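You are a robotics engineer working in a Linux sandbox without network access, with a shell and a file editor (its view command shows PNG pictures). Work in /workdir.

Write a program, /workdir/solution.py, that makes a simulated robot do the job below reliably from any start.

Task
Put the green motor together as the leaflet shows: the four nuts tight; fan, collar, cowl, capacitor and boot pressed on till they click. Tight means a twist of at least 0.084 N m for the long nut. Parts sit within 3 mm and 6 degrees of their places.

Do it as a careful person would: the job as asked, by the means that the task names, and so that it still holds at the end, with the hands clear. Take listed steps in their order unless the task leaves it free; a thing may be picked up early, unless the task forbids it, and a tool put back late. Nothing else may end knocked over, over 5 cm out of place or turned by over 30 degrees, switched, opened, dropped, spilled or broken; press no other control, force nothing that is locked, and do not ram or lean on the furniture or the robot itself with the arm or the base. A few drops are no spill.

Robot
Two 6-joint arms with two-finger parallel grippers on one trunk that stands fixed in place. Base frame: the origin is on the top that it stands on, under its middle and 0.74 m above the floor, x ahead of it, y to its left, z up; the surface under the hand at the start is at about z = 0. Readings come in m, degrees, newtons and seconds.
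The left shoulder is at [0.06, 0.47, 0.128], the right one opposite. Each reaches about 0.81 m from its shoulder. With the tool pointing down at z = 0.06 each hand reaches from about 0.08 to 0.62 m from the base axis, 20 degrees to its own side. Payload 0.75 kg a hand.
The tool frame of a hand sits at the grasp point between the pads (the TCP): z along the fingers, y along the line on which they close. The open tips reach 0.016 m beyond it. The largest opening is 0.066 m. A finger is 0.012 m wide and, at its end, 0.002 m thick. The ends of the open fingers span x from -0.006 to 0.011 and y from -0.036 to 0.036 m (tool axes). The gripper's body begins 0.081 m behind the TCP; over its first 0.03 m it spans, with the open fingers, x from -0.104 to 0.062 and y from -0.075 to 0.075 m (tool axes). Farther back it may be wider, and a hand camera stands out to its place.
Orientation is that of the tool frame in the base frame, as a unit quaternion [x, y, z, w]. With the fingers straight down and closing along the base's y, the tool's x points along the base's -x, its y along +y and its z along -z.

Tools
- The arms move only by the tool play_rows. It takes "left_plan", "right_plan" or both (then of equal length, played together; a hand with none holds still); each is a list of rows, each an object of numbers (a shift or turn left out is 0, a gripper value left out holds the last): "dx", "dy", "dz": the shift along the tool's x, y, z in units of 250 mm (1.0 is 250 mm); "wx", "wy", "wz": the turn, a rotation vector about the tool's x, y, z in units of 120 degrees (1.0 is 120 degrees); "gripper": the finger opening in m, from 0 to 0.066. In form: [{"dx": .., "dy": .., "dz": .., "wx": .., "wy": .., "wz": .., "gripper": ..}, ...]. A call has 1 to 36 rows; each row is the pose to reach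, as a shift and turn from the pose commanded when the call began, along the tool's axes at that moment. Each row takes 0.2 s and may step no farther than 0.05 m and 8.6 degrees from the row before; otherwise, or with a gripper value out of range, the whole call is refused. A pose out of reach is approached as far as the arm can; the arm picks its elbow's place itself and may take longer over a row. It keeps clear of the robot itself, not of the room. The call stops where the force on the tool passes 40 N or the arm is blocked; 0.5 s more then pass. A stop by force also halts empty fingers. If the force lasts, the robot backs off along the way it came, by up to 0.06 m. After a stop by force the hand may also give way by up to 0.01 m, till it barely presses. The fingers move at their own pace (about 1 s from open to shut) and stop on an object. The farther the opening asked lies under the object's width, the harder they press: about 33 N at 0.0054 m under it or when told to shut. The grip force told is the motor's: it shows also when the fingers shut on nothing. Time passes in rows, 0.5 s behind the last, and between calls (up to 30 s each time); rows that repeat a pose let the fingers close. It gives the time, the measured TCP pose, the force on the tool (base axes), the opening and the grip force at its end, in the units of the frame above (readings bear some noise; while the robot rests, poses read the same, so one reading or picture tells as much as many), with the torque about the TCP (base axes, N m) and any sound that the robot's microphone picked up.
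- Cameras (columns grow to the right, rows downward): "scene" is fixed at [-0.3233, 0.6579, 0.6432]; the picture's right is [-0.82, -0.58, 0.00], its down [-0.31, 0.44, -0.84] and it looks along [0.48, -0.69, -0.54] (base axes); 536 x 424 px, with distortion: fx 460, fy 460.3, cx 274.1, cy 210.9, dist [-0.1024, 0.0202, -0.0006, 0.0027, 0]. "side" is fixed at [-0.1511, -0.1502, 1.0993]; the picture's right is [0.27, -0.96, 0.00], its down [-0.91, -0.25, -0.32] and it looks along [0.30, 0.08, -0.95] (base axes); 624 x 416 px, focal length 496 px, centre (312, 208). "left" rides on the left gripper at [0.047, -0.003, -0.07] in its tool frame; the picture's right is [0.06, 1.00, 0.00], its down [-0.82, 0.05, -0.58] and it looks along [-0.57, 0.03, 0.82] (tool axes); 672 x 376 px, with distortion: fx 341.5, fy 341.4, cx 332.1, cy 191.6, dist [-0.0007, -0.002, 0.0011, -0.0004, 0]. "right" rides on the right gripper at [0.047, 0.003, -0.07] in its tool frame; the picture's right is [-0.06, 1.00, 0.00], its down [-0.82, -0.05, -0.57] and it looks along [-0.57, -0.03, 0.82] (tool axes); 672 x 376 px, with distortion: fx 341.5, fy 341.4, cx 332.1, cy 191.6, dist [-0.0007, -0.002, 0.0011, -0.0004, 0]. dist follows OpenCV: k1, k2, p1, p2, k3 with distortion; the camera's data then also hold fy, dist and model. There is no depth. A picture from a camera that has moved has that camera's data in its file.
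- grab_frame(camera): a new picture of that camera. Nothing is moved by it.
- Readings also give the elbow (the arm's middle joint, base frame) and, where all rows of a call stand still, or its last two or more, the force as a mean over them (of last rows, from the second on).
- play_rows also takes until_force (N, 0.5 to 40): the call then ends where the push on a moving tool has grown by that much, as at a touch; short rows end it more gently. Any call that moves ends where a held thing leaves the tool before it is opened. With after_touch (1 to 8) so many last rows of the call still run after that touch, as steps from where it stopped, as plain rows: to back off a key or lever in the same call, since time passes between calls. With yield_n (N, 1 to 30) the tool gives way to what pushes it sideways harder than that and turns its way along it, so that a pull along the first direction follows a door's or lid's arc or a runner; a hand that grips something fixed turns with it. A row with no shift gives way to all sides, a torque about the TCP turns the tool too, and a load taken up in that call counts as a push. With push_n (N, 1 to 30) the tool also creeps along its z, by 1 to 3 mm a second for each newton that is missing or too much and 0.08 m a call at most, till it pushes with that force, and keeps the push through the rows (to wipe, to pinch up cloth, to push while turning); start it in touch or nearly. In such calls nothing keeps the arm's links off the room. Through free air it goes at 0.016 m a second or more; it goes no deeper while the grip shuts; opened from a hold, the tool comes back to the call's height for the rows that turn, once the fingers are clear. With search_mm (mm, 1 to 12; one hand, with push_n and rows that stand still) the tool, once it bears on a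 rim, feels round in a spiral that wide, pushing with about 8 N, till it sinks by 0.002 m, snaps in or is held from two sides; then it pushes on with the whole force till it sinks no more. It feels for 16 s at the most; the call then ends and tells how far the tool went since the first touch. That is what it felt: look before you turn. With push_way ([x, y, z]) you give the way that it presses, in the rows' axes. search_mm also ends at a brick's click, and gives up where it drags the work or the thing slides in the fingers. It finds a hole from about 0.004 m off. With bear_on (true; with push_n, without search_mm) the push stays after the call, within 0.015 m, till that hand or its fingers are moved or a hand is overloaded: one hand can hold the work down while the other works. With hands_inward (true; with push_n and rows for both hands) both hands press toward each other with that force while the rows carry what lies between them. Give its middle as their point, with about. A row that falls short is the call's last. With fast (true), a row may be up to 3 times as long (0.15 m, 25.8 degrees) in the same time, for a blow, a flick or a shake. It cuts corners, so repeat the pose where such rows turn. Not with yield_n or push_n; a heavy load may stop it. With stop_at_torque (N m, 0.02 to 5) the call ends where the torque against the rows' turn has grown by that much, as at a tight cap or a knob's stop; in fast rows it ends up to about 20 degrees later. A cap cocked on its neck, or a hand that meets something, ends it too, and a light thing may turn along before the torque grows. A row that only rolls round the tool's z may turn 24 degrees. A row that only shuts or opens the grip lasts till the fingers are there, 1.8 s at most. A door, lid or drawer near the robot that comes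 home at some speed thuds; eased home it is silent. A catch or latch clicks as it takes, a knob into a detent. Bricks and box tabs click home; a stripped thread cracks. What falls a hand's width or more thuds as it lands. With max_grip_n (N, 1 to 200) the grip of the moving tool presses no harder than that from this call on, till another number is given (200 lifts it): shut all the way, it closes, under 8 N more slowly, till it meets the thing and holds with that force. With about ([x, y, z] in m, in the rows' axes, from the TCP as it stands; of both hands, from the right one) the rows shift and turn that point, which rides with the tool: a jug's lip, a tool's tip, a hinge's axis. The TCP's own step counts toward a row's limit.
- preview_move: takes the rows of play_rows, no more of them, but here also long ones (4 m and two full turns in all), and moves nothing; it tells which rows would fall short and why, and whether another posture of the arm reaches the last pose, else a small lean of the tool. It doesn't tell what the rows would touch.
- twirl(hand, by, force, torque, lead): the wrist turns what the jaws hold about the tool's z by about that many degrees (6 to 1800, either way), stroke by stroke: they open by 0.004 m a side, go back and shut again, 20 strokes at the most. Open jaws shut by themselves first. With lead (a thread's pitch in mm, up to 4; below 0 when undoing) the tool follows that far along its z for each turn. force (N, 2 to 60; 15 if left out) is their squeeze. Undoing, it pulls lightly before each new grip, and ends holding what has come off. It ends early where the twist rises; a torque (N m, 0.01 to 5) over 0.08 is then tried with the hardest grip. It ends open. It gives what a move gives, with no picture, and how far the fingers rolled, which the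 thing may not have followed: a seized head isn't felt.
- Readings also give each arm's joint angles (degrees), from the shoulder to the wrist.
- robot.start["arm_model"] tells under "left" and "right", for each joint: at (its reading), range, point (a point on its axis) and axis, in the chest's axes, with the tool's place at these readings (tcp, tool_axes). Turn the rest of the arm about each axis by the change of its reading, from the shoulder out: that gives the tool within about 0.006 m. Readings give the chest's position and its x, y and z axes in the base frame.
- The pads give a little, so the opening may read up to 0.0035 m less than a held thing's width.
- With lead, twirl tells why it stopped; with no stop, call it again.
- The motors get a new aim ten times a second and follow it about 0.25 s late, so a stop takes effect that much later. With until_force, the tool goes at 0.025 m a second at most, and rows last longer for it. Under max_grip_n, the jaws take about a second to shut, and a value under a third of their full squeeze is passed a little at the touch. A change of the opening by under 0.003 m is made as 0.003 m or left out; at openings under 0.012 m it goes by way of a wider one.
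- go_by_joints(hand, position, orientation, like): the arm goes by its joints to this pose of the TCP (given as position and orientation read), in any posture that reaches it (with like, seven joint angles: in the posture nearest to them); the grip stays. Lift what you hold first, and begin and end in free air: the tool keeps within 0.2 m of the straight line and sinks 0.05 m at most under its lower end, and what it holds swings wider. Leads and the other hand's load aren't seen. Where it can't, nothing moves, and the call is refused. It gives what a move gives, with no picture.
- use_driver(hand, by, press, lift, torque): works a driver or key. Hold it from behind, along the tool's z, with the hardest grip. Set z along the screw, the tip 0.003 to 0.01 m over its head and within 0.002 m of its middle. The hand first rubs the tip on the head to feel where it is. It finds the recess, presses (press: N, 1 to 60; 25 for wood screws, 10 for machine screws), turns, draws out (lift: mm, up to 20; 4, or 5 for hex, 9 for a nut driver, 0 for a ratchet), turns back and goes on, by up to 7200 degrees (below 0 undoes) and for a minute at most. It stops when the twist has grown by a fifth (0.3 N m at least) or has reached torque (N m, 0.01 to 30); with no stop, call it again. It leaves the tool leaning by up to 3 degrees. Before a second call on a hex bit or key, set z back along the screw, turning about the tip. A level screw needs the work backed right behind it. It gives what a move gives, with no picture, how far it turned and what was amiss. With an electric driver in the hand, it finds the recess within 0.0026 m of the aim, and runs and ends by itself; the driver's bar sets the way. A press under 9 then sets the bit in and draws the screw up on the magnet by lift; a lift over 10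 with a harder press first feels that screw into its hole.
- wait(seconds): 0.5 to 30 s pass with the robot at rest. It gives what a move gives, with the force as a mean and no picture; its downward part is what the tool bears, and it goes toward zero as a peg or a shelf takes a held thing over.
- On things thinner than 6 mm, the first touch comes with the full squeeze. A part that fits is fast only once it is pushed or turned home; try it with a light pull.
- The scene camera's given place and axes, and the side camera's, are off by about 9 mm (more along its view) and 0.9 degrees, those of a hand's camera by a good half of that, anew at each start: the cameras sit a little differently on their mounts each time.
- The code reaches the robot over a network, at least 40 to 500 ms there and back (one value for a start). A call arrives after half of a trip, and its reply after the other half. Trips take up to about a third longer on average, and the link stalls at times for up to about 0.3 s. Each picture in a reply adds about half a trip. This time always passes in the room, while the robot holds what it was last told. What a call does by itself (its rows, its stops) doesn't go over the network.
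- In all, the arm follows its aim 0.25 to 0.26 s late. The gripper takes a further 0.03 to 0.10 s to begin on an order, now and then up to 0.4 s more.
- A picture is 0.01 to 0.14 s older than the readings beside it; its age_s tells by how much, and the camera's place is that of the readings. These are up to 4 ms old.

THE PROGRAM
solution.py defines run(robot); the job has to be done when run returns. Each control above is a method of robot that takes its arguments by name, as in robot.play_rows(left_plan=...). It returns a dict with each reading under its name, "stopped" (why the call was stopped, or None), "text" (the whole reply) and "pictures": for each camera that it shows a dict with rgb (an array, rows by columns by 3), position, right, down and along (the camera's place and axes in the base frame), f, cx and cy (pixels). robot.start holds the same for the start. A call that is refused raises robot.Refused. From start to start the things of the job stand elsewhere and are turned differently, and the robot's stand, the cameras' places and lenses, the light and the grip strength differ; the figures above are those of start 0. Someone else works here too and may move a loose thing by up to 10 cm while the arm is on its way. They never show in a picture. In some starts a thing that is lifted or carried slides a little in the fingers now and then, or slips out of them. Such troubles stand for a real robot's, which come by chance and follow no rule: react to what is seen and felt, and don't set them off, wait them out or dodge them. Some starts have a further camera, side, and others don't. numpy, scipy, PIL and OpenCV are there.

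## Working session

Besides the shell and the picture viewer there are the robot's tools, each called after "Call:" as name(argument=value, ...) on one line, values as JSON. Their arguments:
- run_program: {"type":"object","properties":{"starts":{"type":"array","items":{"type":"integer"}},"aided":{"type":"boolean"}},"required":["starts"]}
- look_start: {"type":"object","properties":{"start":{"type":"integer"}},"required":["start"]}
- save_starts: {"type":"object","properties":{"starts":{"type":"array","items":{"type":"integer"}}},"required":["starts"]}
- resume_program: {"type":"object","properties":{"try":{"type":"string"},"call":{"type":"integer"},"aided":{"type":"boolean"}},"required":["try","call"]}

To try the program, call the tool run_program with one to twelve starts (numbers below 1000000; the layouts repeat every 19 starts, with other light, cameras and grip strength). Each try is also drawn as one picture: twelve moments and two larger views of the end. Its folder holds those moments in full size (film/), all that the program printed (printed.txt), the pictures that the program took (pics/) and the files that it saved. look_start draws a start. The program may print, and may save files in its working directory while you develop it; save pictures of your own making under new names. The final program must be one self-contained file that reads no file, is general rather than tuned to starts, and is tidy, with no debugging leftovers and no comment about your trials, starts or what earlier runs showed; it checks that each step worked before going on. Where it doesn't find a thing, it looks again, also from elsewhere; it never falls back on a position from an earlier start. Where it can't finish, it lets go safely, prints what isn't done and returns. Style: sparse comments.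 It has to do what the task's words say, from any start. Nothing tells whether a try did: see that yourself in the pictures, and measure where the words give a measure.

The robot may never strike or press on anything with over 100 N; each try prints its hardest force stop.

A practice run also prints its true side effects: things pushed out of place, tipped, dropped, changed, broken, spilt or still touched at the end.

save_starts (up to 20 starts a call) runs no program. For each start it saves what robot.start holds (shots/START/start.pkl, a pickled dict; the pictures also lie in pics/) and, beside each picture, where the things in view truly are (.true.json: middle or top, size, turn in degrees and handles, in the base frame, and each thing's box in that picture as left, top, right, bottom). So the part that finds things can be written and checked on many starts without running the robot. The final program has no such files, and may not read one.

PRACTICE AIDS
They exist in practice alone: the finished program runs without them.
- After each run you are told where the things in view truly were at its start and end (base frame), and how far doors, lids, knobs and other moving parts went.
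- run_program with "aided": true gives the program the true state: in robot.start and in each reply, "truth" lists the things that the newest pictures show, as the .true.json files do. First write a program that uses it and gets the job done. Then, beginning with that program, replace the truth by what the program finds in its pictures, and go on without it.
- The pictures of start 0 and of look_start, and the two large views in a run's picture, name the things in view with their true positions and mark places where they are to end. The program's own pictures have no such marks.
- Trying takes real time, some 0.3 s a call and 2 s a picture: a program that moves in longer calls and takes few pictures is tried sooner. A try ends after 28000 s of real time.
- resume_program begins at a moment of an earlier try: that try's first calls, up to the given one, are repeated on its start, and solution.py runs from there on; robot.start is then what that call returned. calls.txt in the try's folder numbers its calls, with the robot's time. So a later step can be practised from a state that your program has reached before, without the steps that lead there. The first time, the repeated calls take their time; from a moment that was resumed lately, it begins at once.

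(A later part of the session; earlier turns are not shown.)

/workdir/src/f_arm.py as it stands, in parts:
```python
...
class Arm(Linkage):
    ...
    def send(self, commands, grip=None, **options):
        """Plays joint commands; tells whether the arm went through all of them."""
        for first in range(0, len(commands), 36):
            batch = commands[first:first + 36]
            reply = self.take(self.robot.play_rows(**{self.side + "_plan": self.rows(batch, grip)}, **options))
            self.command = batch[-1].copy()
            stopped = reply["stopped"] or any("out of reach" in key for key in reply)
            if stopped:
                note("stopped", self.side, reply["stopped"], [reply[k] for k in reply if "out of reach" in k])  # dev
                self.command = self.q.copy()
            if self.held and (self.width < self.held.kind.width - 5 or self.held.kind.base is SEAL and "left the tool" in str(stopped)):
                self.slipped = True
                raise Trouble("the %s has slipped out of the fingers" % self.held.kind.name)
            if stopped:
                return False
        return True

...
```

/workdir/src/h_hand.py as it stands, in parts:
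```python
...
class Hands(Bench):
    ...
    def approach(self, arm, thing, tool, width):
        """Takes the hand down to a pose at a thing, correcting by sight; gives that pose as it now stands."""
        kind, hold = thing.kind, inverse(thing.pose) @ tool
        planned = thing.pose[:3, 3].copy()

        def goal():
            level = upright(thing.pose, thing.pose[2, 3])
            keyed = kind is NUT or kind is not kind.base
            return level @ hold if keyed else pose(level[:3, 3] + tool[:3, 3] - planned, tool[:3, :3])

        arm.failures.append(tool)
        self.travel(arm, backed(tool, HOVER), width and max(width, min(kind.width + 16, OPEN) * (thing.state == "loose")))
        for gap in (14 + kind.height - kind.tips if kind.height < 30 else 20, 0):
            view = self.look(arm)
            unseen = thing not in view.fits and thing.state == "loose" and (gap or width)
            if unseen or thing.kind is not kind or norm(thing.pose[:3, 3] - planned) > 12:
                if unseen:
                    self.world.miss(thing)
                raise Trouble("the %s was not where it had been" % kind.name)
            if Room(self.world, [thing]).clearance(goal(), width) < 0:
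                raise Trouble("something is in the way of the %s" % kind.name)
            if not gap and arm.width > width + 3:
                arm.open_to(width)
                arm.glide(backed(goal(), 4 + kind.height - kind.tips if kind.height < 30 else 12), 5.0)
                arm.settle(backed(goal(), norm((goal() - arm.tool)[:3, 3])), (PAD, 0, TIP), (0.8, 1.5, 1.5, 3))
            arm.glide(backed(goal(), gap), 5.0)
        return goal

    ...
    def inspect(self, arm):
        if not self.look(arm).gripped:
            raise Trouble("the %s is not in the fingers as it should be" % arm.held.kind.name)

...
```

```bash
cd /workdir; cat src/z_dev.py dev/x6.py dev/build.py dev/data.py; cat dev/sm.py; ls dev
```

```text
import os, pickle, time, traceback, io
np.set_printoptions(precision=2, suppress=True, linewidth=220)
DEV = dict(log=None, calls=0, clock=0.0, pic=0, truth=None, dir='.', draw=True)
def note(*a):
    if DEV['log'] is None: DEV['log'] = open(DEV['dir'] + '/log.txt', 'w', buffering=1)
    print('[%d %.0fs]' % (DEV['calls'], DEV['clock']), *[round(float(x), 2) if isinstance(x, (float, np.floating)) else x for x in a], file=DEV['log'])
def note_fit(view, thing, fit):
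    view.__dict__.setdefault('tried', []).append((thing, fit))
def note_view(bench, view):
    tried = view.__dict__.get('tried', [])
    note('view', view.number, view.arm.side, ' | '.join('%s %.2f/%.1f/%.1f%s' % (t.kind.name[-6:], f.score, f.share, f.paint, ' s%.0f' % f.surprise * int(f.surprise > 8) if t in view.fits and hasattr(f, 'surprise') else '' if t in view.fits else ' X%.0f' % getattr(f, 'surprise', 0)) for t, f in tried if f.count > 20 and (f.share > 0.25 or f.count > 50) and t.state != 'held'))
    if not DEV['draw']: return
    im = cv2.resize((255 * (view.rgb[:, :, ::-1] / 255.) ** 0.8).astype(np.uint8), None, fx=2, fy=2, interpolation=cv2.INTER_CUBIC)
    for f in {id(f): f for f in [f for _, f in tried] + list(view.fits.values())}.values():
        if f.count >= 10 and hasattr(f, 'hits') and len(f.hits) == len(f.points):
            for p, h in zip(view.project(carry(f.place, f.points)), f.hits):
                cv2.circle(im, tuple(int(v) for v in ((p + 0.5) * 2 - 0.5) * 16), 14, (0, 255, 0) if h else (0, 0, 255), -1, cv2.LINE_AA, 4)
    os.makedirs(DEV['dir'] + '/o', exist_ok=True)
    cv2.imwrite(DEV['dir'] + '/o/%03d.jpg' % view.number, im[::-1, ::-1])
    view.tried = []
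NAMES = {'rotor': 'cleaned rotor', 'bearing': 'bearing', 'fan': 'cooling fan', 'capacitor': 'motor capacitor'}
def note_truth(kind):
    for t in DEV['truth'] or []:
        if NAMES.get(kind.name, kind.name) in t['name'] and (kind is not NUT or t['centre'][2] > 0.05): note('  truth', t['name'], [round(1000 * c) for c in t['centre']], 'z', t['foot_top_z'], 'yaw', t['yaw'], 'tilt', t['tilt'], {k: v for k, v in t.items() if k not in ('name', 'centre', 'size', 'yaw', 'tilt', 'foot_top_z', 'box')} or '')
def note_world(bench):
    for t in bench.world.present():
        s = np.sqrt(np.abs(np.diag(bench.world.filter.spread)[t.span]))
        note('  thing', t.kind.name, t.state, 'MISSED' * int(t.missed), t.pose[:3, 3], 'yaw %.1f lean %.1f' % (heading(t.pose[:, 0]), lean_of(t.pose)), s[:3])
    for a in bench.arms: note('  arm', a.side, a.errors[:12], a.mount[:3, 3], a.bias[-1], a.bias[1])
def _slim(self): return {k: v for k, v in self.__dict__.items() if k in ('rgb', 'size', 'focal', 'centre', 'lens')}
View.__getstate__ = _slim
class Saver(pickle.Pickler):
    def persistent_id(self, o):
        if isinstance(o, Kind): return o.name + '~' * (o is not o.base)
        if isinstance(o, Recorder): return '#robot'
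        if isinstance(o, type) and globals().get(o.__name__) is o and o.__module__ == Kind.__module__: return '@' + o.__name__
        if isinstance(o, dict) and 'pictures' in o: return '#reply'
class Loader(pickle.Unpickler):
    def persistent_load(self, k):
        if k == '#robot': return DEV['robot']
        if k == '#reply': return {}
        if k[0] == '@': return globals()[k[1:]]
        v = next(v for v in globals().values() if isinstance(v, Kind) and v.name == k.rstrip('~'))
        return v.lying if k[-1] == '~' else v
def checkpoint(bench, name):
    note('=====', name, 'cpu %.0f real %.0f' % (time.process_time(), time.time() - DEV['t0']))
    with open(DEV['dir'] + '/state_%s_%d.pkl' % (name.replace(' ', ''), DEV['calls']), 'wb') as f: Saver(f).dump(bench)
    if OPTS.get('stop') == name.replace(' ', ''): raise KeyboardInterrupt
class Recorder:
    def __init__(self, robot):
        self.r, self.Refused, self.start = robot, robot.Refused, robot.start
        self.n = 0; self.f = open(DEV['dir'] + '/rec000.pkl', 'wb'); pickle.dump(robot.start, self.f)
    def __getattr__(self, name):
        def call(**kw):
            DEV['calls'] += 1
            if self.f.tell() > 30e6: self.n += 1; self.f.close(); self.f = open(DEV['dir'] + '/rec%03d.pkl' % self.n, 'wb')
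            try: d = getattr(self.r, name)(**kw)
            except self.Refused as e:
                note('REFUSED', name, e); pickle.dump((name, kw, e.args), self.f); raise
            pickle.dump((name, kw, d), self.f); self.f.flush()
            DEV['clock'] = d.get('clock', DEV['clock'])
            if name == 'grab_frame': DEV['truth'] = d.get('truth')
            if name == 'preview_move': return d
            odd = {k: v for k, v in d.items() if v and not k.startswith(('left_', 'right_', 'chest')) and 'allow a turn' not in k and not k.startswith(('stopped in','arm_model','stops so')) and k not in ('text', 'clock', 'truth', 'pictures', 'taken')}
            if odd: note('reply', name, odd)
            return d
        return call
_View_init = View.__init__
def _init(self, p): _View_init(self, p); self.number = DEV['calls']
View.__init__ = _init
_run = run
def run(robot):
    DEV['t0'] = time.time()
    DEV['robot'] = robot = Recorder(robot)
    try:
        if 'state' in OPTS:
            DEV['calls'] = int(OPTS['state'].split('_')[-1][:-4])
            bench = Loader(open('/workdir/runs/' + OPTS['state'], 'rb')).load()
            globals().get('experiment', Job.work)(bench)
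        elif 'exp' in OPTS: experiment(Job(robot))
        else: _run(robot)
    except KeyboardInterrupt: note('stopped by option')
    except Exception:
        note(traceback.format_exc()); print(traceback.format_exc()[-600:])
    note('END cpu %.0f real %.0f' % (time.process_time(), time.time() - DEV['t0']))
def _truth(b, kind, tag):
    for cam in ('scene',):
        b.robot.grab_frame(camera=cam)
        note(tag, kind.name, [([round(1000 * c) for c in t['centre']], t['yaw'], t['tilt']) for t in DEV['truth'] or [] if NAMES.get(kind.name, kind.name) in t['name'] and 'boot' not in t['name'] * (kind is CAPACITOR) and ('fan' not in kind.name or 'cooling' in t['name'])])
def _drop(b, arm, step, rng):
    kind = step.kind
    cost, yaw = b.delivery(arm, kind, arm.grip, b.stations(step), Room(b.world))
    goal = b.station_of(step, b.above(step)) @ pose(axes=rz(yaw or 0)) @ inverse(arm.grip)
    rows = [r for s in Room(b.world).route(arm, goal, arm.width) or [] for r in arm.paced(s)]
    far = [i for i, q in enumerate(rows) if norm((arm.chain.tool(q) @ arm.grip - b.housing.pose)[:2, 3]) > 45 + kind.radius * 0.7]
    k = int(rng.integers(1, max(len(far), 2)))
    thing, held = arm.held, arm.held
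    place = arm.chain.tool(rows[k]) @ arm.grip if rows else arm.tool @ arm.grip
    note('DROP', kind.name, 'row', k, len(rows), 'at', place[:3, 3])
    arm.held = None
    try:
        if rows: arm.follow(rows[:k + 1] + [rows[k]] * 2, [None] * max(k - 1, 0) + [kind.width + 6] * (min(k, 1) + 3))
    except Trouble as t: note('drop stopped', t)
    arm.held, arm.slipped = held, True
    checkpoint(b, 'fell ' + kind.name)
    b.recover(step)
    return thing
def _regain(b, step, rng):
    for attempt in range(4):
        try:
            if attempt: b.recover(step)
            return b.fetch(step)
        except b.troubles as t:
            note('TROUBLE', t, '' if isinstance(t, Trouble) else traceback.format_exc())
            if 'not found' in str(t) or 'out of reach' in str(t): break
    with suppress(*b.troubles): b.recover(step)
def checkpoint(bench, name):
    note('=====', name, 'cpu %.0f real %.0f' % (time.process_time(), time.time() - DEV['t0']))
    kept = {k: bench.__dict__.pop(k) for k in ('seek', 'base') if k in bench.__dict__}
    with suppress(Exception), open(DEV['dir'] + '/state_%s_%d.pkl' % (name.replace(' ', ''), DEV['calls']), 'wb') as f: Saver(f).dump(bench)
    bench.__dict__.update(kept)
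def experiment(b):
    b.survey(); note_world(b)
    seek = b.seek; b.seek = lambda kinds: seek(kinds, most=6)
    seed = int(1e4 * abs(b.robot.start['left_position'][0]) + 1e4 * abs(b.robot.start['right_position'][2]))
    rng = np.random.default_rng(seed); S = b.steps
    arm = _regain(b, S[0], rng)
    if rng.random() < float(OPTS.get('rotor', 0.3)):
        _drop(b, arm, S[0], rng); _truth(b, ROTOR, 'FELL'); arm = _regain(b, S[0], rng); note('RESULT rotor', bool(arm))
    try:
        if not arm: raise Trouble('no rotor')
        b.insert(arm, S[0]); b.check(S[0])
    except b.troubles as t:
        note('TROUBLE', t); b.recover(S[0])
        b.world.add(ROTOR, shifted(b.housing.pose, 14 * UP), 'covered'); r = b.world.things.pop(); base = b.base; b.base = lambda step: r if step.guide == 'shaft' else base(step)
    order = [S[i] for i in (4, 1, 13, 5, 8, 2, 14, 9, 6, 11, 10, 3, 12)]
    for step in order:
        if time.time() - DEV['t0'] > float(OPTS.get('limit', 4200)): break
        kind = step.kind; checkpoint(b, kind.name)
        if kind is BOOT: step.guide = 'cup'
        arm = _regain(b, step, rng)
        if not arm: note('RESULT', kind.name, 'not even taken'); continue
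        others = [t for t in b.world.of(kind, 'loose')]
        try:
            thing = _drop(b, arm, step, rng)
            for t in others: t.state = 'fixed'
            _truth(b, kind, 'FELL')
            arm = _regain(b, step, rng)
            note('RESULT', kind.name, bool(arm), arm and step_between(grasp_at(kind, 0, 0), grasp_at(kind, 0, 0))[:0])
            if arm: note_truth(kind); b.set_down(arm)
            else: thing.state, thing.missed = ('fixed' if not thing.missed else 'covered'), False
        except b.troubles as t:
            note('TROUBLE outer', t, '' if isinstance(t, Trouble) else traceback.format_exc())
            with suppress(*b.troubles): b.recover(step)
        for t in others: t.state = 'loose'
    for arm in b.arms:
        with suppress(*b.troubles): b.park(arm)
import glob,sys,re
final='final' in sys.argv
src=''.join(open(f).read() for f in sorted(glob.glob('/workdir/src/[a-y]_*.py')))
if final:
    src=''.join(l for l in src.splitlines(True) if not l.rstrip().endswith('# dev'))
else:
    opts=dict(a.split('=',1) for a in sys.argv[1:] if '=' in a)
    src+='\n\nOPTS=%r\n'%opts+open('/workdir/src/z_dev.py').read()
    if 'exp' in opts: src+='\n'+open('/workdir/dev/'+opts['exp']).read()
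compile(src,'solution.py','exec')
open('/workdir/solution.py','w').write(src)
print(len(src.splitlines()),'lines','final' if final else 'dev')
import sys,glob,os,pickle,numpy as np,cv2
sys.path.insert(0,'/workdir/dev'); import replay
g=replay.program({}, '/tmp/rp%d'%os.getpid()); g['DEV']['draw']=False; g['DEV']['robot']=None
globals().update({k:v for k,v in g.items() if not k.startswith('__')})
TN={'cleaned rotor':'rotor','white grease slinger':'slinger','sealed motor bearing':'bearing','green end shield':'end shield','black dust seal':'dust seal','brass spacer':'spacer','long nut':'nut','yellow cooling fan':'fan','red fan collar':'collar','black fan cowl':'cowl','white motor capacitor':'capacitor','blue capacitor boot':'boot'}
KN={k.name:k for k in LOOSE}
def load(path):
    if not os.path.exists(path): path='/workdir/data/%s.pkl'%path
    b,v,side,truth=Loader(open(path,'rb')).load()
    v.arm=b.arms[side=='right']; v.arm.aim(v); v.fits,v.doubts={}, {}; v.q=v.arm.q; v.number=int(path[-8:-4])
    v.clutter=b.world.shapes(v,b.world.present())
    for t in b.world.things:
        for k,x in Thing(t.kind,t.pose).__dict__.items(): t.__dict__.setdefault(k,x)
    for k,x in World().__dict__.items(): b.world.__dict__.setdefault(k,x)
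    return b,v,[dict(t,name=TN[t['name']],at=1000*np.array(t['centre'])) for t in truth or [] if t['name'] in TN]
def shown(v,t):
    c=carry(inverse(v.camera),t['at']); p=v.project(c)
    return c[2]>30 and v.inside(p,5) and not screened(v.screens,c[None])[0]
def crop(v,at,size,out=200):
    c=carry(inverse(v.camera),at); p=v.project(c); r=size*v.focal[0]/norm(c)
    s=out/2/r; M=np.array([[-s,0,out/2+s*p[0]],[0,-s,out/2+s*p[1]]])
    return cv2.warpAffine(np.ascontiguousarray(v.rgb[...,::-1]),M,(out,out),flags=cv2.INTER_CUBIC),M
def sheet(ims,cols,f='/workdir/v/a.png'):
    while len(ims)%cols: ims.append(np.zeros_like(ims[0]))
    cv2.imwrite(f,np.vstack([np.hstack(ims[i:i+cols]) for i in range(0,len(ims),cols)]))
def label(im,s,y=12): cv2.putText(im,s,(2,y),0,0.4,(0,255,255),1,cv2.LINE_AA); return im
"""sm.py RUNPREFIX: one block per run with troubles and oddities."""
import sys,glob,re
for d in sorted(glob.glob('/workdir/runs/%s*'%sys.argv[1]),key=lambda d:(d.split('_start')[0],int(d.split('start')[-1]))):
    try: L=open(d+'/log.txt').read().splitlines()
    except OSError: continue
    out=[];last=None
    for l in L:
        m=re.match(r'\[(\d+) \d+s\] (.*)',l)
        if not m: continue
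        n,t=m.groups(); w=t.split()
        if t.startswith('TROUBLE'): s='!'+t[8:].replace('the ','')
        elif "torque grew" in t: continue
        elif t.startswith('stopped'): s='STOP '+re.sub(r'\s+',' ',t[8:70])
        elif t.startswith(('relay','drag','REFUSED','Traceback')): s=t[:5].upper()
        elif t.startswith('reply') and ('thud' in t or 'pop' in t or 'crack' in t): s=re.search(r"'heard': '([^']*)'",t).group(1)
        elif t.startswith('reply') and 'snap' in t: s='snap'
        elif t.startswith('push') and last=='snap': out[-1]='snap@'+w[1]; last=None; continue
        elif t.startswith('END'): s=l
        else: continue
        if s!=last: out.append(n+':'+s if s!='snap' and not t.startswith('END') else s)
        last=s
    print(d.split('/')[-1],' | '.join(out))
at.py
ba.py
ba004.pkl
ba2.py
build.py
calls.py
cam.py
crop.py
crops.py
data.py
drops.py
e1.py
e10.py
e2.py
e3.py
e4.py
e5.py
e6.py
e7.py
e8.py
e9.py
ed.py
fake.py
fing.py
fing2.py
harvest.py
jlog.py
kfit.py
kin.py
lagfit.py
lg.sh
lib.py
lib0.py
load.py
mon.sh
mont.py
ortho.py
oz.py
p1.py
p2.py
p6.py
refine.py
replay.py
s1.py
s2.py
s3.py
s4.py
s5.py
shape.py
slides.py
sm.py
stiff.py
t.py
tab.py
tracks.pkl
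tri.py
x1.py
x2.py
x3.py
x4.py
x5.py
x6.py
zoom.py
```

```bash
cd /workdir; ls runs | cut -c1-3 | uniq -c | tr '\n' ' '; echo; for d in runs/01[2-9]* runs/020* runs/022*; do grep -H "TROUBLE.*\(slipped\|not in the fingers\|not where\)" $d/log.txt 2>/dev/null | sed 's/runs.//; s/.log.txt//; s/TROUBLE the//; s/has slipped out of the fingers/SLIP/; s/was not where it had been/MOVED/; s/is not in the fingers as it should be/NOTIN/' ; done | grep -v "^021" | cut -c1-70 | head -80; python dev/sm.py 022 | cut -c1-330
```

```text
      1 002       1 003       1 004       4 005       2 006       4 007       1 008       2 009       2 010       1 011       1 012       1 013       1 014       4 015       1 016       1 017      12 018      12 019      12 020      10 021      12 022 
015_start2:[54 114s]  slinger MOVED
016_start0:[315 424s]  cowl SLIP
016_start0:[333 449s]  cowl NOTIN
016_start0:[449 598s]  boot SLIP
017_start0:[192 288s]  spacer SLIP
017_start0:[202 301s]  spacer MOVED
017_start0:[384 483s]  cowl SLIP
018_start0:[122 244s]  end shield NOTIN
018_start0:[575 1200s]  dust seal SLIP
018_start3:[501 1104s]  dust seal SLIP
018_start6:[649 1354s]  cowl MOVED
019_start12:[66 132s]  slinger SLIP 
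019_start3:[161 246s]  nut MOVED 
019_start5:[70 141s]  slinger MOVED 
019_start5:[347 573s]  nut SLIP 
019_start7:[99 236s]  slinger MOVED 
019_start7:[116 266s]  slinger MOVED 
019_start7:[132 297s]  slinger MOVED 
019_start7:[153 320s]  slinger MOVED 
019_start7:[177 351s]  slinger MOVED 
019_start7:[203 384s]  slinger MOVED 
019_start7:[232 405s]  slinger MOVED 
019_start9:[464 913s]  spacer MOVED 
019_start9:[470 924s]  spacer MOVED 
022_start28:[639 1016s]  cowl MOVED 
022_start29:[832 1065s]  spacer SLIP 
022_start29:[1065 1287s]  cowl SLIP 
022_start31:[705 1267s]  cowl SLIP 
022_start31:[723 1295s]  cowl SLIP 
022_start32:[241 457s]  nut MOVED 
022_start33:[451 766s]  nut MOVED 
022_start33:[469 815s]  nut SLIP 
022_start34:[1503 1640s]  cowl SLIP 
022_start36:[509 955s]  spacer MOVED 
022_start37:[28 66s]  rotor MOVED 
022_start37:[520 951s]  dust seal SLIP 
022_start26 198:RELAY | snap@25 | snap@14 | snap@29 | snap@29 | snap@29 | [1586 1844s] END cpu 173 real 5063
022_start27 450:RELAY | snap@29 | 702:STOP right stopped in row 4 (right hand): the force on the tool pas | snap@25 | snap@20 | snap@33 | snap@29 | [973 1575s] END cpu 126 real 4338
022_start28 snap@14 | snap@14 | 639:!cowl was not where it had been  | snap@29 | snap@29 | snap@20 | [806 1220s] END cpu 137 real 3669
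022_start29 191:DRAG  | 433:RELAY | 832:STOP right stopped in row 4 (right hand): the held thing left the t | 832:!spacer has slipped out of fingers  | snap@20 | snap@29 | 1065:STOP right stopped in row 6 (right hand): the held thing left the t | 1065:!cowl has slipped out of fingers  | snap@25 | 1130:!fingers missed capacitor  
022_start30 229:!no free way for right hand  | 518:STOP right stopped in row 20 (right hand): the force on the tool pa | 519:!right hand was stopped on its way  | snap@25 | snap@14 | snap@25 | snap@25 | snap@14 | [813 1464s] END cpu 159 real 4149
022_start31 snap@25 | snap@14 | 705:STOP right stopped in row 5 (right hand): the held thing left the t | 705:!cowl has slipped out of fingers  | 723:STOP right stopped in row 4 (right hand): the held thing left the t | 723:!cowl has slipped out of fingers  | snap@25 | snap@33 | snap@29 | [883 1528s] END cpu 160 real 4286
022_start32 241:!nut was not where it had been  | 389:RELAY | snap@25 | snap@29 | snap@25 | snap@20 | snap@20 | [857 1571s] END cpu 209 real 4488
022_start33 356:RELAY | 451:!nut was not where it had been  | 469:thud | 469:STOP left stopped in row 16 (left hand): the held thing left the to | 469:!nut has slipped out of fingers  | snap@20 | snap@25 | snap@20 | snap@20 | snap@25 | [930 1528s] END cpu 175 real 4282
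022_start34 329:!no free way for right hand  | 537:RELAY | snap@25 | snap@14 | 1503:thud | 1503:STOP right stopped in row 11 (right hand): the held thing left the  | 1503:!cowl has slipped out of fingers  | 1539:!cowl was not found  | [1574 1889s] END cpu 203 real 4909
022_start35 550:RELAY | snap@14 | snap@14 | snap@25 | snap@25 | snap@25 | [991 1262s] END cpu 144 real 3744
022_start36 509:!spacer was not where it had been  | snap@29 | snap@25 | snap@25 | snap@25 | snap@25 | [784 1357s] END cpu 137 real 3795
022_start37 28:!rotor was not where it had been  | 520:STOP right stopped in row 3 (right hand): the held thing left the t | 520:!dust seal has slipped out of fingers  | snap@25 | snap@14 | snap@29 | snap@25 | snap@20 | [820 1340s] END cpu 149 real 3938
```

```bash
cd /workdir; cat dev/calls.py | head -20; python dev/calls.py 022_start31 701 707 | cut -c1-260; python dev/calls.py 022_start31 720 724 | cut -c1-260;  python dev/calls.py 022_start34 1498 1504 | cut -c1-260; python dev/calls.py 022_start29 1062 1066 | cut -c1-260; grep -h "closed cowl" runs/022*/log.txt
```

```text
"""calls.py RUN A B: requests and replies."""
import sys,pickle,numpy as np
np.set_printoptions(precision=1,suppress=True,linewidth=200)
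run,a,b=sys.argv[1],int(sys.argv[2]),int(sys.argv[3]); sys.path.insert(0,'/workdir/dev'); from replay import stream; f=stream(run); next(f)
import re
first=int(re.match(r'\[(\d+)',open(f'/workdir/runs/{run}/log.txt').readline()).group(1)) if 'state' in open(f'/workdir/runs/{run}/solution.py').read().split('OPTS=')[1].split('\n')[0] else 0
for i in range(first+1,b+1):
    n,k,d=next(f)
    if i<a: continue
    side=next((s for s in('left','right') if s+'_plan' in k),k.get('hand',k.get('camera')))
    rows=k.get(f'{side}_plan'); s=''
    if rows: r=rows[-1]; s='%d rows last %s g%s'%(len(rows),np.array([r[c] for c in('dx','dy','dz','wx','wy','wz')])*np.repeat([250,120],3),r.get('gripper'))
    if isinstance(d,dict) and f'{side}_position' in d: s+=' -> p%s q%s F%s w%.1f %s'%(1000*np.array(d[side+'_position']),np.delete(d[side+'_joint angles'],2),np.array(d[side+'_contact_force']),1000*d[side+'_grip_width'],(d['stopped'] or '')[:70])
    print(i,n[:4],side[0],s)
701 grab r 
702 play r 1 rows last [0. 0. 0. 0. 0. 0.] g0.0 -> p[ 304.9 -268.4   73.3] q[ 40.7  -4.1 126.4  -2.6  50.4   3.6] F[0.3 0.5 6. ] w43.0 
703 play r 6 rows last [-10.9  -1.4 -44.7   0.   -1.9   0.2] gNone -> p[ 305.8 -268.8  108.3] q[ 40.5  -7.6 122.7  -2.3  57.4   3.4] F[-1.  -0.1 -2.5] w43.0 
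704 grab r 
705 play r 24 rows last [ -45.6  286.1 -154.7   -6.4   -0.3  -41.3] gNone -> p[ 239.7 -324.4  162.2] q[ 40.6 -28.3 129.8  -1.9  70.7   3.1] F[1.8 1.5 1.3] w0.0 stopped in row 5 (right hand): the held thing left the tool; the comma
706 play r 1 rows last [0. 0. 0. 0. 0. 0.] g0.054 -> p[ 240.  -324.4  162.3] q[ 40.6 -28.3 129.9  -2.   70.6   3.1] F[2.1 0.6 0.2] w53.9 
707 play r 6 rows last [ -8.6  -0.9 -33.9  -0.1  -2.2   0.2] gNone -> p[ 242.5 -322.8  193. ] q[ 40.5 -29.6 125.   -1.9  75.4   3. ] F[ 0.   0.3 -1. ] w53.9 
720 play r 1 rows last [0. 0. 0. 0. 0. 0.] g0.0 -> p[ 343.2 -316.8   73.8] q[ 28.9  -3.3 125.3  -1.1  50.7  -3.1] F[0.2 0.5 5. ] w42.8 
721 play r 6 rows last [-10.9  -1.8 -45.2   0.2  -1.9   0.4] gNone -> p[ 344.3 -317.2  109.4] q[ 28.9  -6.7 121.4  -1.2  57.8  -2.7] F[ 0.7  0.4 -2.8] w42.8 
722 grab r 
723 play r 29 rows last [  -8.1  341.7 -168.8   -7.7   -1.   -46.8] gNone -> p[ 344.2 -318.5  176.4] q[ 28.9 -11.1 112.5  -1.4  70.8  -2.7] F[-0.1 -0.2 -2.1] w0.0 stopped in row 4 (right hand): the held thing left the tool; the comma
724 play r 1 rows last [0. 0. 0. 0. 0. 0.] g0.054 -> p[ 344.5 -318.   176.7] q[ 28.9 -11.1 112.5  -1.4  70.6  -2.7] F[ 0.4 -0.4  0.1] w54.0 
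1498 play r 4 rows last [ 1.5 -0.3 19.9 -0.   0.1 -0.1] gNone -> p[ 346.2 -322.1   73.5] q[ 26.9  -1.  122.3   0.7  55.4   5.5] F[0.5 0.1 2.3] w59.8 
1499 grab r 
1500 play r 1 rows last [0. 0. 0. 0. 0. 0.] g0.0 -> p[ 344.7 -322.9   72.3] q[ 26.9  -0.8 122.4   0.8  55.7   5.5] F[-1.3 -1.   2. ] w43.0 
1501 play r 6 rows last [ -7.9   1.7 -46.2  -0.3  -1.8  -0.1] gNone -> p[ 345.8 -321.6  108.9] q[ 26.9  -4.  118.3   0.9  62.9   5.5] F[-0.7  0.1 -2.9] w43.0 
1502 grab r 
1503 play r 27 rows last [  54.9  307.1 -151.2   -3.6    1.5  -48.3] gNone -> p[ 344.2 -307.5  300. ] q[29.2 -6.7 83.9  1.  99.8  5.7] F[0.6 0.  1.1] w0.0 stopped in row 11 (right hand): the held thing left the tool; the comm
1504 play r 1 rows last [0. 0. 0. 0. 0. 0.] g0.054 -> p[ 344.2 -307.5  300. ] q[29.2 -6.7 83.9  1.  99.8  5.7] F[ 1.1 -0.5 -0.3] w54.1 
1062 play r 5 rows last [ 0.7  1.9 20.2  0.1  0.   0.1] gNone -> p[ 307.7 -394.1   75. ] q[ 15.4 -11.2 133.3   2.5  56.6   4.7] F[ 0.2 -0.2  1.8] w59.9 
1063 grab r 
1064 play r 1 rows last [0. 0. 0. 0. 0. 0.] g0.0 -> p[ 307.5 -394.1   74.1] q[ 15.5 -11.1 133.3   2.5  56.5   4.7] F[-0.6 -1.2  2.6] w43.2 
1065 play r 6 rows last [ -4.3   2.5 -41.6  -0.3  -1.4  -0.3] gNone -> p[ 307.2 -393.2  102.5] q[ 15.6 -14.  130.    2.3  62.9   5.2] F[ 0.3 -0.3 -1.4] w0.4 stopped in row 6 (right hand): the held thing left the tool; the comma
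1066 play r 1 rows last [0. 0. 0. 0. 0. 0.] g0.054 -> p[ 307.3 -393.2  102.7] q[ 15.6 -14.  130.    2.3  62.9   5.2] F[ 0.6 -0.2 -0.9] w54.4 
[1425 1604s] closed cowl 42.5 33.2 [ 3.8   0.78 72.65]
[741 1310s] closed cowl 43.0 32.8 [ 3.65 -0.14 72.9 ]
[651 1036s] closed cowl 42.6 32.8 [ 3.28 -0.71 71.48]
[1064 1286s] closed cowl 43.2 32.9 [ 2.84  0.09 72.95]
[1078 1300s] closed cowl 43.0 33.1 [ 4.5   0.06 72.96]
[686 1270s] closed cowl 42.5 32.6 [ 3.02 -0.13 72.75]
[702 1262s] closed cowl 43.0 33.0 [11.95  0.4  72.49]
[720 1291s] closed cowl 42.8 32.9 [13.24 -0.52 72.48]
[734 1310s] closed cowl 42.7 32.5 [12.9   0.36 72.51]
[692 1334s] closed cowl 42.8 32.9 [ 3.58 -0.9  73.32]
[790 1325s] closed cowl 42.5 32.6 [ 2.53 -0.27 73.11]
[1500 1634s] closed cowl 43.0 32.5 [ 3.85  0.57 72.15]
[835 1068s] closed cowl 42.6 32.6 [ 2.02  0.25 71.36]
[650 1156s] closed cowl 43.1 32.5 [ 2.4  -0.59 72.43]
[657 1136s] closed cowl 42.9 33.0 [ 3.36 -0.1  72.78]
```

```bash
cd /workdir; for d in runs/022*; do echo -n "$(basename $d): "; grep "feel cowl" $d/log.txt | awk '{printf "%s %s |", $2, $0}' | sed -E 's/[0-9]+s\] \[[0-9]+ ([0-9]+s)\] feel cowl [0-9.]+ ([0-9.]+) [0-9.]+ \[ *([-0-9.]+) +([-0-9.]+) +([-0-9.]+)[^]]*\]/\1 dz\5/g' | cut -c1-200; echo; done; grep -c "closed" runs/022*/log.txt | tr '\n' ' '; cat dev/slides.py | head -30
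```

```text
022_start26: 1606s dz1.42 |1612s dz-0.11 |1612s dz-0.12 |1612s dz-0.06 |1612s dz-0.12 |1612s dz-0.13 |1617s dz0.05 |1617s dz0.04 |1617s dz0.05 |1617s dz0.05 |1617s dz0.04 |1626s dz-0.04 |1626s dz-0.03 |1626s dz-0.

022_start27: 1312s dz0.28 |1319s dz0.05 |1323s dz-0.07 |1326s dz-0.01 |1335s dz0.02 |1338s dz-0.05 |1338s dz-0.06 |1338s dz-0.05 |1338s dz-0.06 |1338s dz-0.05 |1341s dz0. |1344s dz0.04 |

022_start28: 1038s dz1.28 |1044s dz0.13 |1044s dz0.07 |1044s dz0.08 |1044s dz0.15 |1044s dz0.09 |1048s dz-0.05 |1048s dz-0.09 |1048s dz-0.12 |1048s dz-0.1 |1048s dz-0.12 |1054s dz-0.11 |1054s dz-0.12 |1054s dz-0.1

022_start29: 1302s dz0.74 |1302s dz0.79 |1302s dz0.77 |1302s dz0.79 |1302s dz0.76 |1310s dz-1.33 |1310s dz-1.4 |1310s dz-1.4 |1310s dz-1.4 |1310s dz-1.41 |1314s dz-0.1 |1314s dz-0.13 |1314s dz-0.12 |1314s dz-0.13 

022_start30: 1272s dz0.99 |1278s dz0. |1278s dz0.01 |1278s dz-0. |1278s dz0. |1278s dz0.01 |1282s dz-0.05 |1282s dz-0.05 |1282s dz-0.05 |1282s dz-0.06 |1282s dz-0.05 |1285s dz-0.02 |1285s dz-0.02 |1285s dz-0.03 |1

022_start31: 1264s dz0.55 |1292s dz-0.3 |1312s dz0.62 |1319s dz-0. |1323s dz-0.05 |1328s dz-0. |1332s dz-0.02 |1334s dz-0.01 |1336s dz-0.01 |1339s dz-0.02 |

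022_start32: 1336s dz1.17 |1336s dz1.19 |1336s dz1.18 |1336s dz1.19 |1336s dz1.19 |1343s dz-1.26 |1343s dz-7.28 |1343s dz-7.29 |1343s dz-7.29 |1343s dz-7.3 |1346s dz0. |1346s dz0. |1346s dz-0. |1346s dz-0. |1346s 

022_start33: 1327s dz2.07 |1334s dz0.16 |1334s dz0.16 |1334s dz0.16 |1334s dz0.16 |1334s dz0.16 |1338s dz-0.04 |1338s dz-0.02 |1338s dz-0.03 |1338s dz-0.04 |1338s dz-0.04 |1341s dz-0.01 |1341s dz-0.01 |1341s dz-0.

022_start34: 1636s dz0.66 |1636s dz0.67 |1636s dz0.67 |1636s dz0.67 |1636s dz0.71 |

022_start35: 1070s dz1.05 |1076s dz0.03 |1076s dz0.03 |1076s dz0.01 |1076s dz0.01 |1076s dz-0.02 |1079s dz-0.04 |1079s dz-0.04 |1079s dz-0.04 |1079s dz-0.04 |1079s dz-0.07 |1086s dz-0.01 |1086s dz-0.02 |1086s dz-0

022_start36: 1158s dz1.51 |1165s dz0.02 |1165s dz0.02 |1165s dz0.02 |1165s dz0.05 |1165s dz0.01 |1169s dz0.04 |1169s dz0.04 |1169s dz0.04 |1169s dz0.04 |1169s dz0.04 |1175s dz-0.13 |1175s dz-0.14 |1175s dz-0.13 |1

022_start37: 1137s dz1.52 |1137s dz1.57 |1137s dz1.56 |1137s dz1.57 |1137s dz1.57 |1144s dz-0.03 |1144s dz-0.02 |1144s dz-0.04 |1144s dz-0.12 |1144s dz-0.04 |1148s dz-0.07 |1148s dz-0.08 |1148s dz-0.08 |1148s dz-0

runs/022_start26/log.txt:20 runs/022_start27/log.txt:16 runs/022_start28/log.txt:15 runs/022_start29/log.txt:18 runs/022_start30/log.txt:16 runs/022_start31/log.txt:17 runs/022_start32/log.txt:16 runs/022_start33/log.txt:18 runs/022_start34/log.txt:17 runs/022_start35/log.txt:16 runs/022_start36/log.txt:15 runs/022_start37/log.txt:15 import sys,glob,re,numpy as np
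for d in sorted(glob.glob('/workdir/runs/%s*'%sys.argv[1]),key=lambda d:int(d.split('start')[-1])):
    out=[];best={};closed=0
    for l in open(d+'/log.txt'):
        m=re.match(r'\[(\d+) \d+s\] closed',l)
        if m: closed=int(m[1])
        m=re.match(r'\[(\d+) \d+s\] feel ([a-z ]+) ([\d.]+) ([\d.]+) ([\d.]+) \[(.*)\]',l)
        if m:
            n=int(m[1]); r=(float(m[4]),m[2],np.array(m[6].split(),float),n-closed)
            if n not in best or r[0]>best[n][0]+0.08: best[n]=r
    for n,(s,k,v,dt) in best.items():
        if np.abs(v[:3]).max()>2.2 or np.abs(v[3:5]).max()>4.5 or s<0.55: out.append('%d(+%d) %s %.2f %s'%(n,dt,k,s,np.round(v[:5]).astype(int).tolist()))
    print(d.split('/')[-1],len(best),' | '.join(out))
```

```bash
cd /workdir; ls runs/022_start34 | head; ls runs/022_start34/film | head -20; ls shots | tr '\n' ' '; python - <<'E'
import cv2,glob,numpy as np
fs=[f'/workdir/shots/{s}/pics/000_scene.png' for s in (0,3,7,11)]
import os
fs=[f for f in fs if os.path.exists(f)] or sorted(glob.glob('/workdir/shots/*/*scene.png'))[:4]
print(fs)
fs+= sorted(glob.glob('/workdir/shots/*/**/*side.png',recursive=True))[:2]
ims=[cv2.resize(cv2.imread(f),(536,400)) for f in fs]
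cv2.imwrite('v/a.png',np.vstack([np.hstack(ims[:3]),np.hstack(ims[3:6])]))
E
```

```text
calls.txt
film
film.png
log.txt
o
pics
printed.txt
rec000.pkl
rec001.pkl
rec002.pkl
00_0s.png
01_74s.png
02_113s.png
03_182s.png
04_297s.png
05_464s.png
06_643s.png
07_892s.png
08_1098s.png
09_1355s.png
10_1583s.png
11_1889s.png
0 1 10 11 12 13 14 15 16 17 18 2 3 4 5 6 7 8 9 ['/workdir/shots/0/pics/000_scene.png', '/workdir/shots/3/pics/000_scene.png', '/workdir/shots/7/pics/000_scene.png', '/workdir/shots/11/pics/000_scene.png']
```

View /workdir/v/a.png

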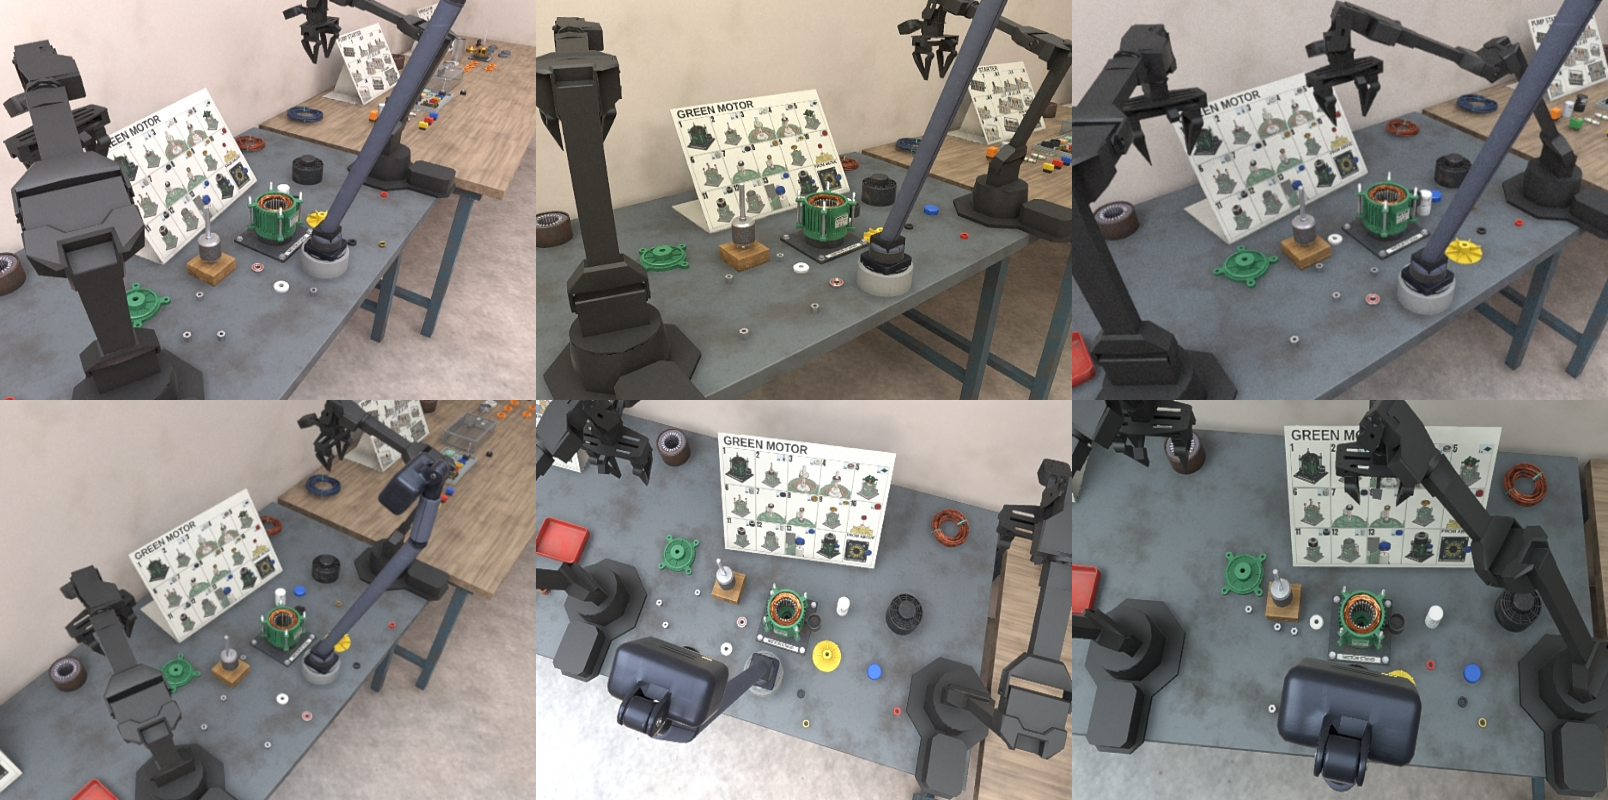

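```bash
cd /workdir; ls /tmp/at_* ; cat dev/at.py dev/ed.py dev/replay.py; grep -n "no free way" -B6 runs/022_start30/log.txt | cut -c1-200; grep -n "no free way" -B6 runs/022_start34/log.txt | cut -c1-200
```

```text
/tmp/at_022_start30_229.pkl
/tmp/at_022_start34_329.pkl

/tmp/at_022_start30:
log.txt
rec000.pkl
rec001.pkl

/tmp/at_022_start34:
log.txt
rec000.pkl
rec001.pkl
"""at.py RUN CALL: replays a run with its own program till that call has returned and it asks for the next; saves /tmp/at_RUN_CALL.pkl"""
import sys,os,pickle
sys.path.insert(0,'/workdir/dev'); import replay
run,stop=sys.argv[1],int(sys.argv[2])
g={'__name__':'solution'}; exec(compile(open(f'/workdir/runs/{run}/solution.py').read(),'prog','exec'),g)
out='/tmp/at_%s'%run; os.makedirs(out,exist_ok=True); g['DEV'].update(dir=out,draw=False); B=[]
g['checkpoint']=lambda b,n: B.append(b)
class Lazy(replay.Played):
    def __init__(s): s.it=replay.stream(run); s.start=next(s.it); s.n=0
    def __getattr__(s,name):
        def call(**kw):
            if s.n==stop:
                with open('/tmp/at_%s_%d.pkl'%(run,stop),'wb') as f: g['Saver'](f).dump(B[-1])
                raise KeyboardInterrupt
            n,k,d=next(s.it); s.n+=1; assert n==name,(n,name,s.n)
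            if isinstance(d,tuple): raise s.Refused(*d)
            return d
        return call
g['run'](Lazy())
def sub(f,a,b,n=1):
    f='/workdir/src/'+f.replace('.py','')+'.py' if '/' not in f else f
    s=open(f).read(); assert a in s,(f,a); assert n==0 or s.count(a)==1,('many',f,a); open(f,'w').write(s.replace(a,b))
def between(f,a,b,new):
    f='/workdir/src/'+f.replace('.py','')+'.py' if '/' not in f else f
    s=open(f).read(); i=s.index(a); j=len(s) if b is None else s.index(b,i+1); open(f,'w').write(s[:i]+new+s[j:])
"""replay.py RUN [opts]: runs the current sources on a recorded run's replies (commands are ignored)."""
import sys,glob,pickle,os
def stream(run):
    for name in sorted(glob.glob(f'/workdir/runs/{run}/rec*.pkl')):
        f=open(name,'rb')
        try:
            while True: yield pickle.load(f)
        except (EOFError,pickle.UnpicklingError): pass
def records(run): return list(stream(run))
class Played:
    class Refused(Exception): pass
    def __init__(s,run):
        r=records(run); s.start=r[0]; s.left=r[1:]
    def __getattr__(s,name):
        def call(**kw):
            if not s.left: raise KeyboardInterrupt
            n,k,d=s.left.pop(0)
            if n!=name: print('diverged: asked',name,'recorded',n); raise KeyboardInterrupt
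            if isinstance(d,tuple): raise s.Refused(*d)
            return d
        return call
def program(opts={},out='/tmp/rp'):
    src=''.join(open(f).read() for f in sorted(glob.glob('/workdir/src/[a-y]_*.py')))+'\n\nOPTS=%r\n'%opts+open('/workdir/src/z_dev.py').read()
    if 'exp' in opts: src+='\n'+open('/workdir/dev/'+opts['exp']).read()
    os.makedirs(out,exist_ok=True); open(out+'/prog.py','w').write(src); g={'__name__':'solution'}
    exec(compile(src,out+'/prog.py','exec'),g); g['DEV']['dir']=out
    return g
if __name__=='__main__':
    opts=dict(a.split('=',1) for a in sys.argv[2:]); g=program(opts,opts.get('out','/tmp/rp')); g['run'](Played(sys.argv[1]))
286-[226 432s] view 226 right nut 0.72/1.0/1.0
287-[226 432s] settle 0 [ 0.38 -0.52 -0.51 -0.16  0.44 -0.26]
288-[227 434s] closed nut 12.2 32.7 [ 1.08 -0.25 23.02]
289-[229 436s] feel nut 0.5 0.87 1.0 [ 0.09  0.71  0.63  0.82 -0.31 -0.58]
290-[229 436s] view 229 right 
291-[229 436s] deliver 3.54 30 [ 85.83  11.12  87.9   -0.67  81.66 -34.54]
292:[229 436s] TROUBLE no free way for the right hand 
329-[326 504s] view 326 right nut 0.83/1.0/1.0 | nut 0.84/1.0/1.0
330-[326 504s] settle 0 [-0.3   0.76  0.64  0.09 -0.08 -0.16]
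331-[327 506s] closed nut 12.2 32.8 [-0.3  -0.23 21.85]
332-[329 508s] feel nut 0.5 0.93 1.0 [-0.02 -1.56 -0.23  0.37 -0.12  0.44]
333-[329 508s] view 329 right nut 0.80/0.8/1.0 | nut 0.26/1.0/0.4 X0
334-[329 508s] deliver 3.61 30 [ 77.27   3.52  98.11  -0.31  78.8  -41.3 ]
335:[329 508s] TROUBLE no free way for the right hand 
```

```bash
cd /workdir; grep -h -A12 "stand up" runs/021*/log.txt runs/020*/log.txt | grep "stand up\|set down\|TROUBLE" | cut -c1-150 | head -50; python dev/drops.py 021 | cut -c1-170 | awk '{print}' | grep -i "cowl\|rotor\|shield\|fan\|boot\|capac" | head -70
```

```text
[124 229s] stand up capacitor right 10.14 44.04 [ 97.82  15.32 125.33 -45.91  65.86 139.08]
[179 306s] stand up nut left 2.82 44.0 [  -4.74    7.55  140.73   59.75   53.45 -139.15]
[137 230s] stand up capacitor right 6.87 38.01 [  33.41   18.26  116.17   30.21   73.8  -144.31]
[146 252s] set down 0 [ 285. -210.] 52.19 [27.51 29.95 99.29 35.84 91.32 34.31]
[348 550s] stand up spacer right 5.36 34.97 [129.25  -7.38 154.66 -54.42  44.67 -50.07]
[779 788s] stand up collar right 3.36 43.99 [  63.84   10.09  135.96   23.55   74.11 -161.26]
[790 806s] set down 6 [  15. -300.] 38.82 [106.93  13.15 128.77  -1.79  76.88  -1.95]
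[363 521s] stand up spacer right 3.35 29.0 [108.75  14.13 120.71  -1.71  74.13  -2.5 ]
[373 533s] set down 12 [ -15. -120.] 48.84 [121.36  33.4   97.47 -34.39  86.93 145.47]
[119 226s] stand up capacitor right 2.43 35.02 [ 98.71  12.1  125.65 -25.92  70.29 -30.8 ]
[132 242s] set down 0 [ 150. -285.] 53.99 [102.18   9.13 136.3  -37.61  79.83 154.12]
[268 391s] stand up dust seal right 13.37 38.1 [  81.29  -12.    159.91   94.26   19.22 -120.83]
[270 397s] TROUBLE the dust seal was not where it had been 
[172 280s] stand up capacitor right 2.8 37.96 [ 57.09   7.85 132.96  52.23   2.07 -54.31]
[182 292s] set down 0 [ 270. -150.] 52.35 [  75.06    4.84  143.14 -105.02   35.46  -40.14]
[468 769s] stand up spacer right 2.63 34.99 [112.92  18.25 117.09   8.43  78.9   10.35]
[527 930s] stand up nut left 2.35 43.94 [140.61  12.62 132.12 -40.23  67.45 147.5 ]
[163 292s] stand up capacitor right 2.17 43.9 [128.79  21.03 115.21 -33.55  77.36 146.55]
[172 305s] set down 0 [ -15. -195.] 46.16 [117.36  26.17 102.38 -16.29  95.06 -17.63]
[430 563s] stand up collar right 4.62 43.99 [  49.88   10.28  135.59   97.39   25.03 -126.75]
[391 576s] stand up collar right 2.63 44.0 [142.87   5.42 143.56 -37.59  66.21 153.1 ]
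[401 593s] set down 6 [   0. -285.] 39.65 [108.75  16.13 124.08  -0.79  79.44  -1.46]
[103 223s] stand up capacitor right 2.57 44.01 [120.01  14.25 127.21 -49.46  62.63 137.03]
116 capacitor [143, -153, 72] [([240, -161, 15], -102.0, 90)] OK relay T: not where it had been stand
294 boot [27, -210, 58] [([8, -238, 8], -100.0, 0)] OK s
425 fan [85, -199, 64] [([80, -165, 11], -78.0, 0)] OK 
459 end shield [215, 280, 153] [([210, 294, 12], -85.0, 0)] OK s
495 cowl [239, -146, 207] [([388, -330, 34], -115.0, 180)] FAIL ssssss T:the cowl was not found
131 capacitor [156, -212, 90] [([241, -221, 15], -107.0, 90)] OK stand
297 boot [227, -375, 45] [([225, -394, 8], -93.0, 0)] FAIL s T: not where it had been ssssss T:the boot was not found
835 fan [159, -334, 130] [] OK 
877 end shield [211, 262, 128] [] OK 
914 cowl [332, -332, 216] [] FAIL ssssss T:the cowl was not found
160 capacitor [127, -140, 93] [([147, -149, 15], 114.0, 90)] FAIL T:acitor is out of reach
316 boot [107, -203, 85] [] OK s
522 fan [72, -290, 120] [] FAIL ssssss T:the fan was not found
551 end shield [218, 256, 163] [] OK s
587 cowl [193, -324, 60] [] OK 
111 capacitor [171, -265, 50] [([122, -230, 15], -125.0, 90)] OK stand
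350 boot [102, -160, 89] [] OK s
489 fan [220, -190, 185] [] FAIL ssssss T:the fan was not found
519 end shield [147, 289, 128] [] OK 
555 cowl [197, -82, 200] [] OK s
148 capacitor [135, -163, 86] [([218, -138, 15], -75.0, 90)] OK relay stand
352 boot [73, -322, 65] [([78, -325, 8], -110.0, 0)] OK 
624 fan [79, -208, 159] [([78, -219, 11], -98.0, 0)] OK 
660 end shield [182, 236, 152] [([165, 274, 12], -57.0, 0)] OK s
95 capacitor [131, -143, 91] [([182, -142, 15], -73.0, 90)] OK relay stand
367 boot [133, -118, 117] [([109, -162, 10], -58.0, 0)] FAIL ssssss T:the boot was not found
1135 fan [92, -164, 128] [([89, -142, 11], -71.0, 0)] OK s T:wasstopped on its way T:wasstopped on its way
    135 TROUBLE the capacitor was not where it had been 
    139 TROUBLE the capacitor was not where it had been 
150 capacitor [136, -95, 91] [([103, -157, 15], -1.0, 90)] FAIL T:apacitor was not found
321 boot [112, -141, 137] [([58, -343, 8], -59.0, 0)] OK ssssss
501 fan [58, -76, 225] [([91, -99, 11], -41.0, 180)] FAIL ssssss T:the fan was not found
531 end shield [214, 172, 188] [([245, 248, 12], 75.0, 180)] FAIL ssssss T:d shield was not found
561 cowl [210, -125, 202] [([200, -203, 34], -42.0, 0)] OK s
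163 capacitor [187, -93, 90] [([174, -205, 15], 11.0, 90)] FAIL T:apacitor was not found
289 boot [208, -314, 131] [([183, -325, 8], -95.0, 0)] OK s
473 fan [141, -155, 83] [] OK s
509 end shield [217, 100, 201] [] FAIL ssssss T:d shield was not found
    530 TROUBLE the cowl was not where it had been 
    542 TROUBLE the cowl was not where it had been 
    554 TROUBLE the cowl was not found 
554 RESULT cowl not even taken
115 capacitor [185, -100, 91] [([206, -142, 28], -107.0, 0)] FAIL T:apacitor was not found
269 boot [193, -121, 132] [] OK ss
    298 TROUBLE outer the boot has slipped out of the fingers 
443 fan [104, -265, 124] [] FAIL ssssss T:the fan was not found
470 end shield [274, 316, 158] [] OK 
    489 TROUBLE outer the end shield has slipped out of the fingers 
502 cowl [230, -248, 178] [] OK s
96 capacitor [124, -164, 90] [([54, -149, 15], 106.0, 90)] OK stand
360 boot [56, -249, 68] [] OK 
529 fan [183, -175, 108] [] OK 
561 end shield [200, 104, 202] [] FAIL ssssss T:d shield was not found
589 cowl [223, -152, 200] [] FAIL ssssss T:the cowl was not found
```

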